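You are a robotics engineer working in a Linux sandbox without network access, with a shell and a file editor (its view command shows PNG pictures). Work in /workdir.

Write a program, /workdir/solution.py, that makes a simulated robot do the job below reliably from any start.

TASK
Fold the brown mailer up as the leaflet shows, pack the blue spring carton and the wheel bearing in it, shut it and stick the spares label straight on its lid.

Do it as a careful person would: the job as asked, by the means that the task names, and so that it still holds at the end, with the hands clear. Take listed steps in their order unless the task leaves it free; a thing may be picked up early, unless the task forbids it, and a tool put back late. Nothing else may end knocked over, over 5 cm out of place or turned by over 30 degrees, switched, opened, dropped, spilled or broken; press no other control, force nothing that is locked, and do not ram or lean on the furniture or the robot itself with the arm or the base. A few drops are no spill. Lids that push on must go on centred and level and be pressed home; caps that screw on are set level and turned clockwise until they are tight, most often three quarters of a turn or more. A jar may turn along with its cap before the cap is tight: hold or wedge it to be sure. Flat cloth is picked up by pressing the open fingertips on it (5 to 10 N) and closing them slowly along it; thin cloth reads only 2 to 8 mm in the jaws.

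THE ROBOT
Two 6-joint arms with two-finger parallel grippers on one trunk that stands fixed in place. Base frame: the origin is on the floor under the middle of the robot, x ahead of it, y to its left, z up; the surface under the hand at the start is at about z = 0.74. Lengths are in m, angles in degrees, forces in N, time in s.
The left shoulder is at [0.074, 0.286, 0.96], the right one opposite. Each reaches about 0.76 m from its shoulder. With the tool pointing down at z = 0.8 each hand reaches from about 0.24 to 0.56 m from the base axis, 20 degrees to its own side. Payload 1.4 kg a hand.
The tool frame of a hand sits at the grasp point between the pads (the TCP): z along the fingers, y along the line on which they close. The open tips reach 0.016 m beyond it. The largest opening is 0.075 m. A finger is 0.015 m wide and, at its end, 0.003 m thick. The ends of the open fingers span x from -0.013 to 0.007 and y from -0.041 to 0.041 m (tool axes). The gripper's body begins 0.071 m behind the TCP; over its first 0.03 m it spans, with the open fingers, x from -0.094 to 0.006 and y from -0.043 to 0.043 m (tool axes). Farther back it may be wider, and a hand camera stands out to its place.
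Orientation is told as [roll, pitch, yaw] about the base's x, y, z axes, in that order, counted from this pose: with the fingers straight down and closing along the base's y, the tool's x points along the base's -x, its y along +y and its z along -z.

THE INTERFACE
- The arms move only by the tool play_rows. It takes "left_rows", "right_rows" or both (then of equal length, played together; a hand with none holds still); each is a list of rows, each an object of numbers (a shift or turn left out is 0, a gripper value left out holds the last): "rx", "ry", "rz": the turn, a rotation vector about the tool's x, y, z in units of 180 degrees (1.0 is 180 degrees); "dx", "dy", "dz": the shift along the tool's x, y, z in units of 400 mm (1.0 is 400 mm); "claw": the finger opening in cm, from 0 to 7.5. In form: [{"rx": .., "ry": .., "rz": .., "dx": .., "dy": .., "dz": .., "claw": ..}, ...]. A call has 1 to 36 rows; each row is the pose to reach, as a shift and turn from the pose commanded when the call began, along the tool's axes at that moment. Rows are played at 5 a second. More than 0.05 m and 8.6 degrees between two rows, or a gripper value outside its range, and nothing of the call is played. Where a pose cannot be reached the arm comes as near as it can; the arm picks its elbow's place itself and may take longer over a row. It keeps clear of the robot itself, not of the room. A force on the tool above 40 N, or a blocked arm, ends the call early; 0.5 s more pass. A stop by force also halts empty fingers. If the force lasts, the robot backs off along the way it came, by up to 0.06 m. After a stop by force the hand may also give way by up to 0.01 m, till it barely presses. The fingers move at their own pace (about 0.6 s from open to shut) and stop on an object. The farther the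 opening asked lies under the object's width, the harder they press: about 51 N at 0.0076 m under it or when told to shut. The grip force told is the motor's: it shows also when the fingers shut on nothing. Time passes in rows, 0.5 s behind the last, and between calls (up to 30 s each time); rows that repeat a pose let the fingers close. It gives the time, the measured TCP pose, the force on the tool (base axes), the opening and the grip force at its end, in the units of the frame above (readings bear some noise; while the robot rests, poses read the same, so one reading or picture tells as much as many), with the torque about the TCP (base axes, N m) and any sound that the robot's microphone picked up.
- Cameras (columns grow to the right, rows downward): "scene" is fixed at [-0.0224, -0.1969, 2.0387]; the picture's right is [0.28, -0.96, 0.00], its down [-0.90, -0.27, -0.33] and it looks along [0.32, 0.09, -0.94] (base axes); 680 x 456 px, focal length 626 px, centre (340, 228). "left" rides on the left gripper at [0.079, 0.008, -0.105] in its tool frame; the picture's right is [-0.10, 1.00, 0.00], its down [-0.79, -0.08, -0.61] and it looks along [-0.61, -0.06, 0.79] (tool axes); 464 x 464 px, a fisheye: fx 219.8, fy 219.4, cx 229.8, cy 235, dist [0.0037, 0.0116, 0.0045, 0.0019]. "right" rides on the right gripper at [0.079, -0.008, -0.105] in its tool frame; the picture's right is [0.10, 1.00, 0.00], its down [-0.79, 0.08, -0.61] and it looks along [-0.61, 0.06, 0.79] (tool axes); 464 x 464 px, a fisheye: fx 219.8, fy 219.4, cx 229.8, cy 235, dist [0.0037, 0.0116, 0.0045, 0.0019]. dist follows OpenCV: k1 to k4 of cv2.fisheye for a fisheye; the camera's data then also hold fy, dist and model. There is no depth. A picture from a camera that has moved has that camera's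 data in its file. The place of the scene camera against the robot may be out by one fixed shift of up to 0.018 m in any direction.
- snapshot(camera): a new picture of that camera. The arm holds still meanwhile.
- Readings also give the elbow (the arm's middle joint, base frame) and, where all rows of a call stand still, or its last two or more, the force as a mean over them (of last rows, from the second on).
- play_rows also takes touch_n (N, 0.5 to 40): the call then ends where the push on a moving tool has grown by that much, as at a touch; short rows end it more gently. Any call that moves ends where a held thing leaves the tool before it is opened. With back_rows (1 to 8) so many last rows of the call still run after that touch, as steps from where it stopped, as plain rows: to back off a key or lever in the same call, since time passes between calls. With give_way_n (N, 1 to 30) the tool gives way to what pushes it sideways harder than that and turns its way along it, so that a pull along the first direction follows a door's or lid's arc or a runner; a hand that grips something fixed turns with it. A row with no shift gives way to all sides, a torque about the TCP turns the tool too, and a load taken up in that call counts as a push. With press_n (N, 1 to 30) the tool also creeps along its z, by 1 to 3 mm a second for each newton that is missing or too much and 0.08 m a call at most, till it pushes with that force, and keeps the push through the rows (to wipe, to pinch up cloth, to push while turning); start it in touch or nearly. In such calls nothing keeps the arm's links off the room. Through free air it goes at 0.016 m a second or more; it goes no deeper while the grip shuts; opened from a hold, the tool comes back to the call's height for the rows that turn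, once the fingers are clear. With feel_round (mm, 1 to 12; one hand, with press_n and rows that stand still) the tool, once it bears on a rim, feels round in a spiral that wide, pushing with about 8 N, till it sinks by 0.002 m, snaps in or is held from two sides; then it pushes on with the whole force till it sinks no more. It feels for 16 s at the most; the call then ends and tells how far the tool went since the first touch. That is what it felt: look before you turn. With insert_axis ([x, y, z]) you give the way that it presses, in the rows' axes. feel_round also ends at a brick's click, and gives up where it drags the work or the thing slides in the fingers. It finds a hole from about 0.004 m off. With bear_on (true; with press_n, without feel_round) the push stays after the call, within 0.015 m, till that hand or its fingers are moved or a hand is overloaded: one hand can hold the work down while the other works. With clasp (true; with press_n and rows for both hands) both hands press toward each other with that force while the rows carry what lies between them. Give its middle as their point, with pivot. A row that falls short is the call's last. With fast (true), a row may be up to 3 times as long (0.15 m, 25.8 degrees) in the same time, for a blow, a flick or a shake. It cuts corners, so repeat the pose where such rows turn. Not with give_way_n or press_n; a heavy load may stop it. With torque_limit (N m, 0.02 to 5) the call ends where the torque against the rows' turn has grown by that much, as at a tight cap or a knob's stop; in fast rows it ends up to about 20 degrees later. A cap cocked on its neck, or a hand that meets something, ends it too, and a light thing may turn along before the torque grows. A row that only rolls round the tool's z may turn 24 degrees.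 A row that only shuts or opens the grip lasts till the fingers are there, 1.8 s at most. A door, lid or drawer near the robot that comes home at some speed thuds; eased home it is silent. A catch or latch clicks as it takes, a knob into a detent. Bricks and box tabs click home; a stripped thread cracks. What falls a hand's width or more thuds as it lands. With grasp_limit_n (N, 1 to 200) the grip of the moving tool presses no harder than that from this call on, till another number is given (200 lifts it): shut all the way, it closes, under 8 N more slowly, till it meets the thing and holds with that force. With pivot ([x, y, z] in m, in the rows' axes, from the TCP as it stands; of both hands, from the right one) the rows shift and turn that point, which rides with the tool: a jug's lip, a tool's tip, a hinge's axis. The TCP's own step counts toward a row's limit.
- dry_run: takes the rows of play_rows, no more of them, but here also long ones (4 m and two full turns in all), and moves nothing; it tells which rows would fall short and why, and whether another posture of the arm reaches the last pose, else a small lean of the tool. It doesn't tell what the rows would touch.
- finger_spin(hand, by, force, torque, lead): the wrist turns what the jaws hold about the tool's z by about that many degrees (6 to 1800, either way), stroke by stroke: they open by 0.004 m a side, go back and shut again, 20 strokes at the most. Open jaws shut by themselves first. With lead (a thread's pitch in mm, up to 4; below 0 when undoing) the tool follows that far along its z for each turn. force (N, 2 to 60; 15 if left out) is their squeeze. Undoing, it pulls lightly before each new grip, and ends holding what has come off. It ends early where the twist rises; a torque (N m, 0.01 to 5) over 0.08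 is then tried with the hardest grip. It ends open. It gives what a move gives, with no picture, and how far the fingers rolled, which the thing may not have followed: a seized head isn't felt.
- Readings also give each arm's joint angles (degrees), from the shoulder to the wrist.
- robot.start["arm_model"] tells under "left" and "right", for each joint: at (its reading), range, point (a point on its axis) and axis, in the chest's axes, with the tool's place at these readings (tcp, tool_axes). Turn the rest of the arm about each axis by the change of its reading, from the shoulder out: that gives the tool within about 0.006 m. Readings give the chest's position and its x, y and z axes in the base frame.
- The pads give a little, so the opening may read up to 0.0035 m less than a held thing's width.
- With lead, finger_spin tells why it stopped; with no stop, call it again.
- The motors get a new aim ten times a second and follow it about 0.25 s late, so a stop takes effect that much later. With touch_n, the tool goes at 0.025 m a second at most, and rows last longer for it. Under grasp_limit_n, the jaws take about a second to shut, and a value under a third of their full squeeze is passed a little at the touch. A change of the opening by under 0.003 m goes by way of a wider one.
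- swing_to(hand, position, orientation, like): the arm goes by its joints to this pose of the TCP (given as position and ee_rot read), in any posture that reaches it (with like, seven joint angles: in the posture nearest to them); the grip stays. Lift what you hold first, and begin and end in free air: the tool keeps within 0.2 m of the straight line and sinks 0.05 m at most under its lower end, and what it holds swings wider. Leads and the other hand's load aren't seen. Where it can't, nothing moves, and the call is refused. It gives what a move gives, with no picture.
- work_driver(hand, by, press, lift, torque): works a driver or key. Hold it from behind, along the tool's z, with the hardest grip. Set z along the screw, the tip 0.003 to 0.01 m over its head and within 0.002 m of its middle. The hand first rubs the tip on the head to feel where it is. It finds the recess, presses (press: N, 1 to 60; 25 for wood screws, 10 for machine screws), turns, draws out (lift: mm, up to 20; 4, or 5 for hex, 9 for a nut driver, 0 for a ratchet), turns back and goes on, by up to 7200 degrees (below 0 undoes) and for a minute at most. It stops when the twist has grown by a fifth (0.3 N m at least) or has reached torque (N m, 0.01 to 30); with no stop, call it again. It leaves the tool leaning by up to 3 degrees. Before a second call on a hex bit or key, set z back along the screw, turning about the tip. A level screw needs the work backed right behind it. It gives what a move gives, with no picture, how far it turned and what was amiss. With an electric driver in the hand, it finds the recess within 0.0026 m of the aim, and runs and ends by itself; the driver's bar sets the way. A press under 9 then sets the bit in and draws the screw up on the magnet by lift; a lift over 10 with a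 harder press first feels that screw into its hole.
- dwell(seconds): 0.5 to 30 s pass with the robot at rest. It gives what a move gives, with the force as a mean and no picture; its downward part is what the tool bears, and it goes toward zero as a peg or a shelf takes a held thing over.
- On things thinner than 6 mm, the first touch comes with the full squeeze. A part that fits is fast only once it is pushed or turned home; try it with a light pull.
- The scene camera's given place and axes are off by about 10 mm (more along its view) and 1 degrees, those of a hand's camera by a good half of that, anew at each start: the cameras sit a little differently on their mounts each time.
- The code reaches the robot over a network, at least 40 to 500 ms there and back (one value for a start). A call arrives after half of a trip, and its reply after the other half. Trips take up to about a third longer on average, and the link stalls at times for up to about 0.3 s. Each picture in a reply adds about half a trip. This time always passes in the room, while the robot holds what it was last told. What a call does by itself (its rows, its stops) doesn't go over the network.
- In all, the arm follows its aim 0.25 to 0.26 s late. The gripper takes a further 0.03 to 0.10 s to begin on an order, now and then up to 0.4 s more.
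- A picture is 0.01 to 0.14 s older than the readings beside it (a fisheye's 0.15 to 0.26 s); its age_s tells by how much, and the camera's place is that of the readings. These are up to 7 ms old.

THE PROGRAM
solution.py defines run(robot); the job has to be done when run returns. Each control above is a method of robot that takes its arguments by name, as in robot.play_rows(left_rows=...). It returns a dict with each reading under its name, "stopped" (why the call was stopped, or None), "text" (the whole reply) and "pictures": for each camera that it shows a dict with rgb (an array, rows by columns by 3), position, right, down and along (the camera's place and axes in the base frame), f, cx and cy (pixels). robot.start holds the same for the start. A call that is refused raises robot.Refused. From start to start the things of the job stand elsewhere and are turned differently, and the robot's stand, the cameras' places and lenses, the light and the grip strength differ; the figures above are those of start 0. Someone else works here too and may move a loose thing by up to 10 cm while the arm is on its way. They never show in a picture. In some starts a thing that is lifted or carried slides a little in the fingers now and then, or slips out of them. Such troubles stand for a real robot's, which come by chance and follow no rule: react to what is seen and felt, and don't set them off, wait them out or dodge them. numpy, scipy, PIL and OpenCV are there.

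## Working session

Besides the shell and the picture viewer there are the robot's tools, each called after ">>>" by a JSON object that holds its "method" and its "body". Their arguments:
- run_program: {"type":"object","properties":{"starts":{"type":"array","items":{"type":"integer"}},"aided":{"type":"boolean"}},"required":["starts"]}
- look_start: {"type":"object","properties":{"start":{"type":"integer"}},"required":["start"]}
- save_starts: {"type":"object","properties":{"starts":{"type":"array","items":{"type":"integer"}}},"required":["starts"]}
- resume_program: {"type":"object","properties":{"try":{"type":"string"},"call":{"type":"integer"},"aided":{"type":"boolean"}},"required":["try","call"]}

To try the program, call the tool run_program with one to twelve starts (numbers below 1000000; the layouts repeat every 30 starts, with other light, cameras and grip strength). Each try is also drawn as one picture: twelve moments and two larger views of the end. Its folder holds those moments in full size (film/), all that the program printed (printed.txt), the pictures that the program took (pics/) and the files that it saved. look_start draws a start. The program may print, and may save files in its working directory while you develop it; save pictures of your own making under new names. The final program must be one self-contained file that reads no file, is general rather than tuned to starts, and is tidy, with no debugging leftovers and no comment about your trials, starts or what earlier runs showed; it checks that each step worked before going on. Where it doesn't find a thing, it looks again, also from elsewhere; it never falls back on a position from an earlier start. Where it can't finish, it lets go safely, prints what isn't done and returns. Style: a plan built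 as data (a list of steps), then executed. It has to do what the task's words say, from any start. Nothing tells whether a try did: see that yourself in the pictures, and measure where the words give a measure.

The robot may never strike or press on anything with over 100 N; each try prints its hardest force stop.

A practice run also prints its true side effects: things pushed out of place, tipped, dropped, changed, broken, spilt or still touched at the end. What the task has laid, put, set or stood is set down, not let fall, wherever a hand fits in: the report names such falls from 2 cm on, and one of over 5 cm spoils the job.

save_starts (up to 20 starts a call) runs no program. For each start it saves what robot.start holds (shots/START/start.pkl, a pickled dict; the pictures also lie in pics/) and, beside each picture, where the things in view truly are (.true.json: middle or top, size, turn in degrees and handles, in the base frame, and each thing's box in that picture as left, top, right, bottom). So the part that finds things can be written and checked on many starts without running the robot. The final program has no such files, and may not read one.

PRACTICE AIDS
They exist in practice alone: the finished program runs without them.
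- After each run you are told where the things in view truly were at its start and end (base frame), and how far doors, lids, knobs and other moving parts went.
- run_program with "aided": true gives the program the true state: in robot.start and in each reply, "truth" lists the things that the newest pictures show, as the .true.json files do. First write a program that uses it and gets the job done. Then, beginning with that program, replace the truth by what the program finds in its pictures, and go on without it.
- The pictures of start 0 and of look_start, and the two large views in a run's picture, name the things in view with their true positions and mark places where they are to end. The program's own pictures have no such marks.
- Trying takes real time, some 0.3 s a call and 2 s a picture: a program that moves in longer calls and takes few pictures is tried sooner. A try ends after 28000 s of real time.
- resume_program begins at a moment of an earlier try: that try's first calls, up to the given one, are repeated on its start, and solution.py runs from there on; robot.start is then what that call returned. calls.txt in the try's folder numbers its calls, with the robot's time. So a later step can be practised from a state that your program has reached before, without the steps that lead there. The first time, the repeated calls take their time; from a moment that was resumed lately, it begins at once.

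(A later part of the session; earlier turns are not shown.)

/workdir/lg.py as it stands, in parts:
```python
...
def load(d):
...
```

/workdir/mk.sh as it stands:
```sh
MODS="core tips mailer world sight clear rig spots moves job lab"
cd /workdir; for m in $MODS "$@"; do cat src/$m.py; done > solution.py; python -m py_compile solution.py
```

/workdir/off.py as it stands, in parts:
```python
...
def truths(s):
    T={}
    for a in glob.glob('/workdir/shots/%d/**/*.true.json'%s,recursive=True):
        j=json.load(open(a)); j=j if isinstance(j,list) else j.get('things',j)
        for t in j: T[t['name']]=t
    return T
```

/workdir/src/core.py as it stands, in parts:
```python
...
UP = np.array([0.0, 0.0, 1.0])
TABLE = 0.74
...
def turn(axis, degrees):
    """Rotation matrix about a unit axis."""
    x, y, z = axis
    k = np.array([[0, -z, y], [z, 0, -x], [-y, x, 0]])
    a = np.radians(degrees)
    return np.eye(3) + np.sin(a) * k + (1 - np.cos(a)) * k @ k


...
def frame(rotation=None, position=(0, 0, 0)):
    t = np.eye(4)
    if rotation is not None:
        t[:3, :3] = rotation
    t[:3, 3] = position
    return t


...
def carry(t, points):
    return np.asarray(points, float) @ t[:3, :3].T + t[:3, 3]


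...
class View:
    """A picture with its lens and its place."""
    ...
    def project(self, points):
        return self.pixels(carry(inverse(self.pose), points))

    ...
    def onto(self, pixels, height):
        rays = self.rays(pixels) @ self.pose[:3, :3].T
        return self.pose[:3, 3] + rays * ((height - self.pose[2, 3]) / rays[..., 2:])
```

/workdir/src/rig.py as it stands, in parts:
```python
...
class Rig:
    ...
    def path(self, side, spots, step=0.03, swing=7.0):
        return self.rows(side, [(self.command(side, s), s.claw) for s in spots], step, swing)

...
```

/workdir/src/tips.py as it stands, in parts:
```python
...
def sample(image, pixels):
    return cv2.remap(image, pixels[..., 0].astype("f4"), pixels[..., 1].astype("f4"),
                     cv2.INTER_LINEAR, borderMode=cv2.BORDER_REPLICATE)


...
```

```bash
cd /workdir && cat off.py rs.py fake.py sub.py lg.py; ls; ls v | head -50; cat v/t13.py; python - <<'E'
import json
t=json.load(open('shots/5/pics/000_scene.true.json'))
for k in (t if isinstance(t,list) else t.get('things',t)):
    print(k) if 'mailer ' not in str(k)[:30] else None
E
```

```text
from env import *
import time
st=pickle.load(open('/workdir/shots/5/start.pkl','rb'))
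class Off(Job):
    def __init__(s):
        s.world=World(st); s.reply=dict(st); s.things={}; s.aim={k:s.joints(k) for k in SIDES}
        s.far={k:s.balls(k,s.world.chains[k].solve(parking(k))) for k in SIDES}
    def set(s,**f):
        for n in BLANK.names[1:]:
            k=''.join(w[0] for w in n.split())
            if k in f: s.world.put_fold(n,f[k],1)
    def at(s,side,spot,gap=0): return s.balls(side,s.world.readings_for(side,spot.pose),gap if spot.claw is None else spot.claw)
x=Off()
def show(m): return '%3.0f %s'%(m[0]*1000,''.join(w[0] for w in m[1].split()).ljust(3))
import json,glob
def truths(s):
    T={}
    for a in glob.glob('/workdir/shots/%d/**/*.true.json'%s,recursive=True):
        j=json.load(open(a)); j=j if isinstance(j,list) else j.get('things',j)
        for t in j: T[t['name']]=t
    return T
"""Restore the rig at a call of a run: x=at(run,n)"""
from env import *
exec(compile(open('/workdir/src/lab.py').read().split('def run(')[0],'lab','exec'))
def at(run,n):
    x=Lab.__new__(Lab); os.chdir('/workdir/v')
    Lab.log=lambda *a:None
    class Rb: start=None; Refused=Exception
    x.__init__(Rb(),(run,n)); os.chdir('/workdir'); return x
def near(x,side,k=4):
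    c,r=x.balls(side)[0],RADII; d=BLANK.distances(x.world.panels(),c)-r; b=inverse(x.world.box())
    for i in np.argsort(d.min(1))[:k]:
        j=d[i].argmin(); loc=HAND_CENTRES[j]*1000 if j<len(HAND_CENTRES) else 'arm%d'%j
        print('  ',BLANK.names[i],'%.0f'%(d[i,j]*1000),'ball',loc,'at',(carry(b,c[j])*1000).round())
"""Offline dry run of solution.py: ideal arm, static truth, no pictures.  python fake.py START [run ck]"""
import sys,os,pickle,glob,json,numpy as np
st=int(sys.argv[1]); d='/workdir/v/fake_start%d'%st; os.makedirs(d,exist_ok=True)
for f in glob.glob(d+'/*'): os.remove(f)
os.chdir(d); G={}; exec(compile(open('/workdir/solution.py').read(),'solution','exec'),G); globals().update(G)
start=pickle.load(open('/workdir/shots/%d/start.pkl'%(st%30),'rb')); T={}
for a in glob.glob('/workdir/shots/%d/**/*.true.json'%(st%30),recursive=True):
    j=json.load(open(a)); j=j if isinstance(j,list) else j.get('things',j)
    for t in j: T[t['name']]=t
start['truth']=list(T.values())
class Robot:
    Refused=Exception
    def __init__(s): s.start=start; s.r=None; s.t=0
    def play_rows(s,**kw):
        x=LAB[0]; r=dict(x.reply); r.pop('truth',None); r['stopped']=None
        for side in SIDES:
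            rows=kw.get(side+'_rows')
            if not rows: continue
            a=rows[-1]; P=x.world.chains[side].forward(x.aim[side])@nudge(np.array([a['dx']*.4,a['dy']*.4,a['dz']*.4,a['rx']*np.pi,a['ry']*np.pi,a['rz']*np.pi]))
            P=x.world.chains[side].forward(LAST.get(side,x.world.chains[side].solve(P)))
            r[side+'_position']=P[:3,3]; r[side+'_ee_rot']=Rotation.from_matrix(P[:3,:3]@DOWN).as_euler('xyz',degrees=True)
            c=[b['claw'] for b in rows if 'claw' in b]
            if c: r[side+'_finger_gap']=c[-1]/100 if c[-1]>0 or 'grasp_limit_n' not in kw or kw['grasp_limit_n']>20 else 0.065
            if c and c[-1]==0 and 'grasp_limit_n' not in kw and .06<x.gap(side)<.07: r[side+'_finger_gap']=x.gap(side)
        s.t+=.2*len(kw.get('left_rows') or kw['right_rows'])+.8
        return r
    def dwell(s,seconds): return LAB[0].reply
    def dry_run(s,**kw): return {'text':''}
LAB=[]; LAST={}
o=Lab.__init__
def init(s,*a): o(s,*a); LAB.append(s); s.truth={}
Lab.__init__=init; Lab.shoot=lambda s,k:None; Lab.look=lambda s,k:None; Lab.log=lambda *a:None; Lab.state=lambda s,tag,*a:s.note(tag,*[k[0] for k in (a[0] if a else ())]) if '-v' in sys.argv else None
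c=Rig.command
def command(s,side,spot,q=None):
    if q is None: LAST[side]=s.world.readings_for(side,spot.pose)
    return c(s,side,spot,q)
def post(cls,name,f):
    o=getattr(cls,name)
    def g(s,*a,**k): r=o(s,*a,**k); f(s,*a); return r
    setattr(cls,name,g)
post(Hands,'prise',lambda s,st,r:s.world.put_fold(st.name,9,1))
post(Hands,'scoop',lambda s,st:s.world.put_fold(st.name,30,1))
mv=Rig.move
def move(s,side,spots,*a,**k):
    r=mv(s,side,spots,*a,**k)
    for n,v in spots[-1].folds.items(): s.world.put_fold(n,v,1)
    return r
Rig.move=move; Hands.holds_card=lambda s,k:True; Hands.holds_wall=lambda s,k:True
Lab.set_fake=lambda s:None
Rig.command=command; G['FAKE']=True
rb=Robot(); G['run'](rb); print(open('notes.txt').read() if os.path.exists('notes.txt') else '', 'sim s ~',round(rb.t),'calls',LAB[0].n)
def sub(f,a,b):
    f='/workdir/src/'+f+'.py'; s=open(f).read(); assert s.count(a)==1,(f,a[:60],s.count(a)); open(f,'w').write(s.replace(a,b))
import pickle,sys,glob,numpy as np
np.set_printoptions(suppress=True,linewidth=200,precision=4)
def load(d):
    if not d.startswith('runs/'): d='runs/'+d
    out=[]
    with open(d+'/log.pkl','rb') as f:
        while True:
            try: out.append(pickle.load(f))
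            except EOFError: break
    return out
__pycache__
env.py
fake.py
fr.py
geo.py
lg.py
mk.sh
mont.py
off.py
ov.py
pics
rs.py
runs
shots
solution.py
src
start0
sub.py
t_a.py
t_b.py
t_c.py
t_c0.py
t_cal.py
t_cal2.py
t_d.py
t_ekf.py
t_hand.py
t_kp.py
t_lay.py
t_rect.py
t_tip.py
t_ws.py
v
a.png
b.png
fake_start125
fake_start155
fake_start35
fake_start5
fake_start95
m0.png
m12.png
m18.png
m24.png
m6.png
med.npy
t1.py
t10.py
t11.py
t12.py
t13.py
t2.py
t3.py
t4.py
t5.py
t6.py
t7.py
t8.py
t9.py
import sys; sys.path.insert(0,'/workdir')
from off import *
def white(v):
    X,Y=np.meshgrid(np.arange(.34,.62,.01),np.arange(-.5,.5,.01)); P=np.stack([X,Y,0*X+TABLE],-1).reshape(1,-1,3); px=v.project(P)
    h,w=v.rgb.shape[:2]; ok=((px>0)&(px<(w,h))).all(-1)[0]; c=sample(v.rgb,px)[0][ok].astype(float)
    lo,hi=np.percentile(c[:,2],(72,92)); return np.median(c[(c[:,2]>=lo)&(c[:,2]<=hi)],0)
ims=[]
for s in (0,4,7,9,13,16,22,27):
  S=pickle.load(open('shots/%d/start.pkl'%s,'rb')); col=[]
  for c in ('scene','left'):
    v=View(S['pictures'][c]); W=white(v); l=np.log((cv2.GaussianBlur(v.rgb.astype('f4'),(0,0),.7)+4)/(W+4)); red=l[...,0]-l[...,1]; warm=l[...,0]-l[...,2]
    q=np.digitize(red,(.06,.12,.18,.24,.34,.5)); pal=np.array([(90,90,90),(255,0,0),(255,255,0),(0,200,0),(0,255,255),(0,128,255),(0,0,255)],'u1'); im=pal[q]; im[warm<-.5]=(255,0,255); im[l.max(-1)<-1.2]=0
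    col.append(cv2.resize(im,(400,268 if c=='scene' else 400),interpolation=cv2.INTER_NEAREST))
  ims.append(np.vstack(col))
cv2.imwrite('v/a.png',np.vstack([np.hstack(ims[:4]),np.hstack(ims[4:])]))
{'name': 'brown mailer', 'centre': [0.385, 0.005, 0.741], 'size': [0.186, 0.113, 0.003], 'yaw': 9.0, 'tilt': 0, 'foot_top_z': [0.74, 0.743], 'box': [315, 185, 418, 290]}
{'name': 'blue spring carton', 'centre': [0.534, 0.252, 0.749], 'size': [0.085, 0.045, 0.019], 'yaw': 119.0, 'tilt': 0, 'foot_top_z': [0.74, 0.759], 'box': [198, 205, 243, 253]}
{'name': 'wheel bearing', 'centre': [0.501, 0.423, 0.748], 'size': [0.047, 0.046, 0.017], 'yaw': -44.0, 'tilt': 0, 'foot_top_z': [0.74, 0.757], 'box': [133, 272, 160, 298]}
{'name': 'spares label', 'centre': [0.414, -0.232, 0.815], 'size': [0.06, 0.09, 0.0], 'yaw': -107.0, 'tilt': 0, 'foot_top_z': [0.814, 0.816]}
{'name': 'label feeder', 'centre': [0.45, -0.243, 0.777], 'size': [0.12, 0.118, 0.075], 'yaw': -107.0, 'tilt': 0, 'foot_top_z': [0.74, 0.815]}
```

```bash
cd /workdir && python - <<'E'
import cv2,numpy as np,pickle
ims=[]
for s in (0,2,9,22):
    S=pickle.load(open('shots/%d/start.pkl'%s,'rb')); ims.append(S['pictures']['scene']['rgb'][...,::-1])
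cv2.imwrite('v/a.png',np.vstack([np.hstack(ims[:2]),np.hstack(ims[2:])]))
E
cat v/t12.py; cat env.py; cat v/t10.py
```

```text
import sys; sys.path.insert(0,'/workdir')
from off import *
ims=[]
for s in (0,2,5,7,9,15,17,28):
    S=pickle.load(open('shots/%d/start.pkl'%s,'rb')); v=View(S['pictures']['scene'])
    X,Y=np.meshgrid(np.arange(1.15,.1,-.003),np.arange(.68,-.62,-.003),indexing='ij')
    im=sample(v.rgb,v.project(np.stack([X,Y,0*X+TABLE],-1)))[...,::-1].copy()
    for k in range(2,12): r=int((1.15-k/10)/.003); im[r,::4]=(255,0,0); cv2.putText(im,'%.1f'%(k/10),(0,r),0,.35,(255,0,0),1)
    im[::4,int(.68/.003)]=(255,0,0); cv2.putText(im,'%d cam %.2f %.2f %.2f'%(s,*v.pose[:3,3]),(30,12),0,.45,(0,0,255),1); ims.append(im)
cv2.imwrite('v/a.png',np.vstack([np.hstack(ims[:4]),np.hstack(ims[4:])]))
print(np.array([pickle.load(open('shots/%d/start.pkl'%s,'rb'))['pictures']['scene']['position'] for s in range(30)]).round(2).T)
import os,sys,pickle,re,numpy as np
np.set_printoptions(suppress=True,linewidth=200,precision=4)
for n in open('/workdir/mk.sh').read().split():
    pass
MODS=re.search(r'MODS="([^"]*)"',open('/workdir/mk.sh').read()).group(1).split()
for m in MODS: exec(compile(open('/workdir/src/%s.py'%m).read(),m,'exec'))
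from lg import load
def world_at(log,n):
    r=[r for r in log if r['n']<=n]
    w=World(log[0]); w.x=r[-1]['x'].copy(); w.last_seen=r[-1]['last_seen']
    c=[a['cov'] for a in r if a.get('cov') is not None]
    if c: w.cov=c[-1].astype(float)
    return w
import sys; sys.path.insert(0,'/workdir')
from off import *
for s in range(30):
    T=truths(s); m=T['brown mailer']; P=(*m['centre'][:2],m['yaw']); x.world.put_box(*P); t=T['spares label']
    Lb=frame(turn(UP,t['yaw']),t['centre']); x.things={'feeder':Block('feeder',Lb@frame(None,(0,.038,-.0375)),(.12,.118,.075))}; o=[]
    for name in ('tuck flap','front wall','left inner wall','right inner wall'):
        best={}
        for st_ in x.stances(name,(-15,-25,-5,-35,8),(35,-35,60,-60) if name=='front wall' else (0,35,-35) if name=='tuck flap' else (0,)):
            best[st_.side]=max(best.get(st_.side,(-1,'')),x.margin(st_.side,x.site(st_).pick_up_path(),None,-.03))
        o.append(' '.join(show(best[k]) if best[k][0]>-.03 else '   .   ' for k in SIDES))
    it=[T.get(k,{}).get('centre',[0,0])[:2] for k in ('blue spring carton','wheel bearing')]
    print('%2d %.2f %5.2f %4d'%(s,*P),'|'.join(o),'c%.2f %.2f b%.2f %.2f'%(*it[0],*it[1]),'f%.2f %.2f'%tuple(x.things['feeder'].pose[:2,3]))
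```

View /workdir/v/a.png

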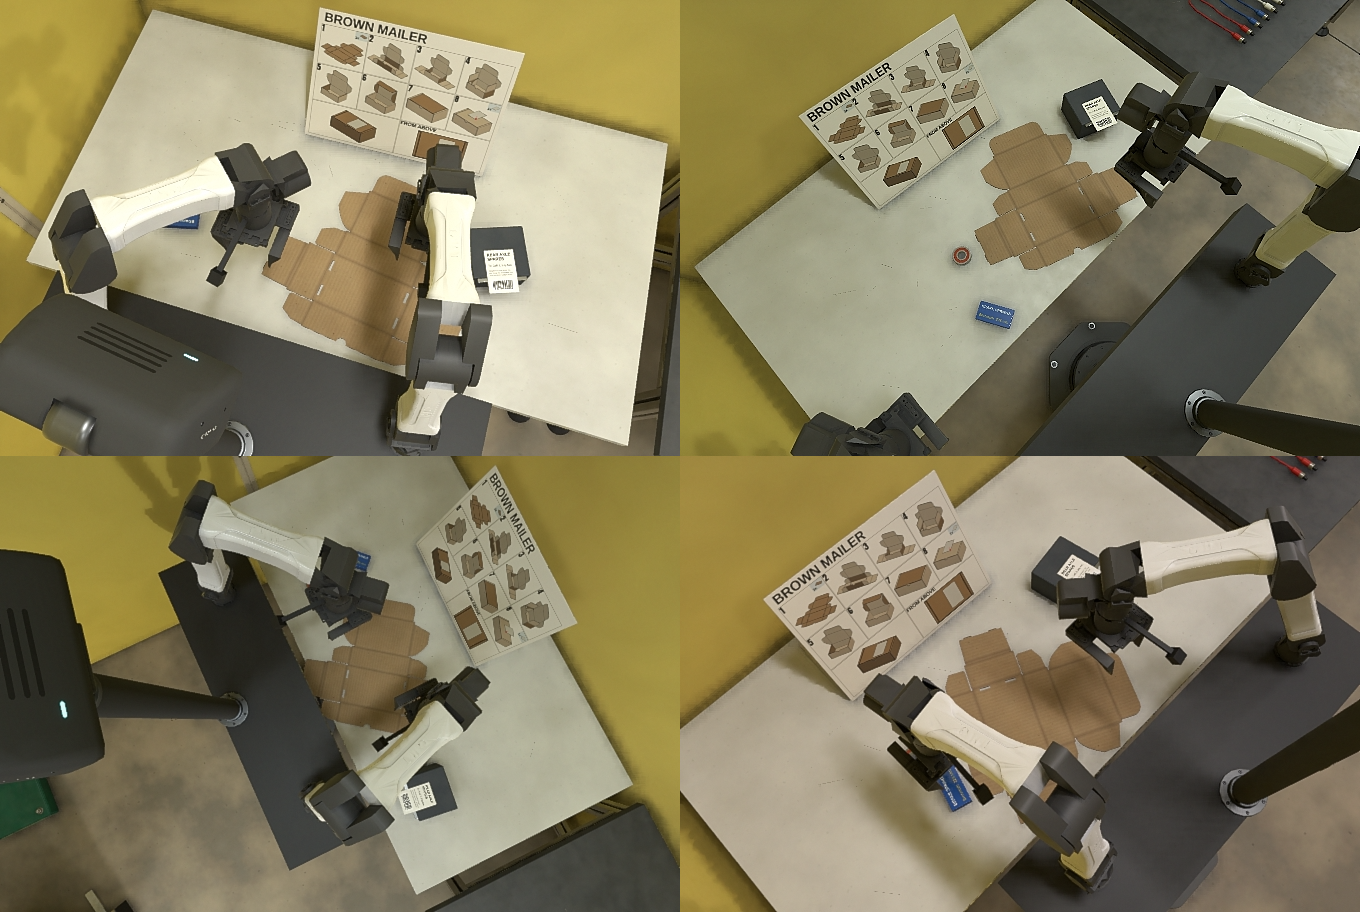

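```bash
cd /workdir && cat > v/t14.py <<'E'
import sys; sys.path.insert(0,'/workdir')
from off import *
ims=[]
for s in range(30):
    T=truths(s); k=[n for n in T if 'leaf' in n or 'sheet' in n or 'card ' in n]
    if s<3: print([n for n in T if 'mailer' not in n])
    if not k: continue
    t=T[k[0]]
    if len(ims)<2: print(t)
    if s not in (0,2,9,22,5,7): continue
    S=pickle.load(open('shots/%d/start.pkl'%s,'rb')); v=View(S['pictures']['scene'])
    P=frame(turn(UP,t['yaw']+90),(*t['centre'][:2],TABLE))@frame(None,(-.0965,0,0))
    U,W=np.meshgrid(np.arange(.36,-.04,-.001),np.arange(.23,-.23,-.001),indexing='ij')
    im=sample(v.rgb,v.project(carry(P,np.stack([U*.588,W,U*.809],-1))))[...,::-1].copy()
    for k in range(0,8): r=int((.36-k/20)/.001); im[r,::6]=(255,0,0); cv2.putText(im,'%d'%(k*50),(0,r),0,.35,(255,0,0),1)
    for k in range(-4,5): im[::6,int(230-k*50)]=(255,0,0)
    ims.append(im)
cv2.imwrite('v/a.png',np.vstack([np.hstack(ims[:3]),np.hstack(ims[3:6])]))
E
python v/t14.py
```

```text
['blue spring carton', 'wheel bearing', 'spares label']
['blue spring carton', 'wheel bearing', 'spares label']
['blue spring carton', 'wheel bearing', 'spares label', 'label feeder']Traceback (most recent call last):
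  File "/workdir/v/t14.py", line 18, in <module>
    cv2.imwrite('v/a.png',np.vstack([np.hstack(ims[:3]),np.hstack(ims[3:6])]))
                                     ~~~~~~~~~^^^^^^^^^
    return _nx.concatenate(arrs, 1, dtype=dtype, casting=casting)
           ~~~~~~~~~~~~~~~^^^^^^^^^^^^^^^^^^^^^^^^^^^^^^^^^^^^^^^
ValueError: need at least one array to concatenate
```

```bash
cd /workdir && python - <<'E'
from off import *
from collections import Counter
c=Counter()
for s in range(30):
    for n in truths(s): c[n]+=1
print({k:v for k,v in c.items() if 'mailer ' not in k})
for s in range(30):
    for n,t in truths(s).items():
        if c[n]<25 and 'mailer' not in n and 'feeder' not in n and 'label' not in n: print(s,t); break
E
ls runs | tail -5; ls runs/039_start5; grep -il leaflet runs/039_start5/* runs/001*/* shots/0/pics/* 2>/dev/null | head
```

```text
{'brown mailer': 30, 'blue spring carton': 30, 'wheel bearing': 30, 'spares label': 30, 'label feeder': 8}
035_start5
036_start5
037_start5
038_start5
039_start5
calls.txt
film
film.png
log.pkl
notes.txt
pics
printed.txt
solution.py
states.pkl
runs/039_start5/solution.py
runs/039_start5/states.pkl
```

```bash
cd /workdir && cat > v/t14.py <<'E'
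import sys; sys.path.insert(0,'/workdir')
from off import *
ims=[]
for s,c in ((2,((199,207),(320,118))),(22,((171,244),(318,139))),(0,((305,133),(489,178)))):
    S=pickle.load(open('shots/%d/start.pkl'%s,'rb')); v=View(S['pictures']['scene'])
    a,b=v.onto(np.array(c,float),TABLE+.003); print(a,b,np.linalg.norm(a-b)); d=a-b
    P=frame(turn(UP,np.degrees(np.arctan2(d[1],d[0]))-90),(a+b)/2)
    U,W=np.meshgrid(np.arange(.36,-.04,-.001),np.arange(.23,-.23,-.001),indexing='ij')
    im=sample(v.rgb,v.project(carry(P,np.stack([U*.588,W,U*.809],-1))))[...,::-1].copy()
    for k in range(0,8): r=int((.36-k/20)/.001); im[r,::6]=(255,0,0); cv2.putText(im,'%d'%(k*50),(0,r),0,.35,(255,0,0),1)
    for k in range(-4,5): im[::6,int(230-k*50)]=(255,0,0)
    ims.append(im)
cv2.imwrite('v/a.png',np.hstack(ims[:3]))
E
python v/t14.py
```

```text
[0.8372 0.1842 0.743 ] [ 0.8107 -0.232   0.743 ] 0.4170120611869603
[0.6725 0.388  0.743 ] [ 0.6291 -0.0238  0.743 ] 0.41405404239873417
[0.6191 0.0756 0.743 ] [ 0.6272 -0.3572  0.743 ] 0.43284748751834656
```

View /workdir/v/a.png

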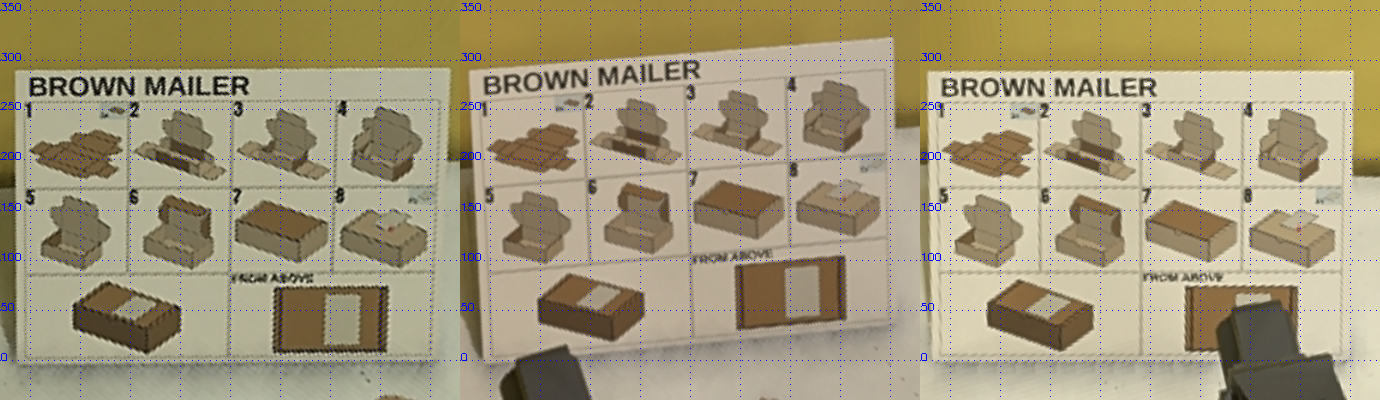

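```bash
cd /workdir && cat > v/t15.py <<'E'
import sys; sys.path.insert(0,'/workdir')
from off import *
ims=[]
for name,cam in (('wheel bearing','left'),('blue spring carton','left'),('spares label','right')):
  c=[]
  for s in range(30):
    S=pickle.load(open('shots/%d/start.pkl'%s,'rb')); v=View(S['pictures'][cam]); t=truths(s)[name]
    p=v.project(np.array(t['centre'])); c.append((np.linalg.norm(p-(230,200))+1000*np.linalg.norm(v.pose[:3,3]-t['centre']),s,v,t))
  for _,s,v,t in sorted(c,key=lambda a:a[0])[:2]:
    P=frame(turn(UP,t['yaw']),(*t['centre'][:2],t['foot_top_z'][1])); r=.14 if 'label' in name else .07
    Y,X=np.meshgrid(np.linspace(r,-r,420),np.linspace(-r,r,420),indexing='ij')
    im=sample(v.rgb,v.project(carry(P,np.stack([X,Y,0*X],-1))))[...,::-1].copy()
    for k in range(0,420,30): im[k,::10]=im[::10,k]=(255,0,0)
    ims.append(im); print(s,name,v.pose[:3,3])
cv2.imwrite('v/a.png',np.vstack([np.hstack(ims[0::2]),np.hstack(ims[1::2])]))
E
python v/t15.py
```

```text
3 wheel bearing [0.22   0.2657 1.0595]
21 wheel bearing [0.2719 0.1878 1.0603]
22 blue spring carton [0.26   0.3626 1.0594]
13 blue spring carton [0.2393 0.1086 1.0601]
0 spares label [ 0.2752 -0.2416  1.0604]
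16 spares label [ 0.2722 -0.1875  1.0603]
```

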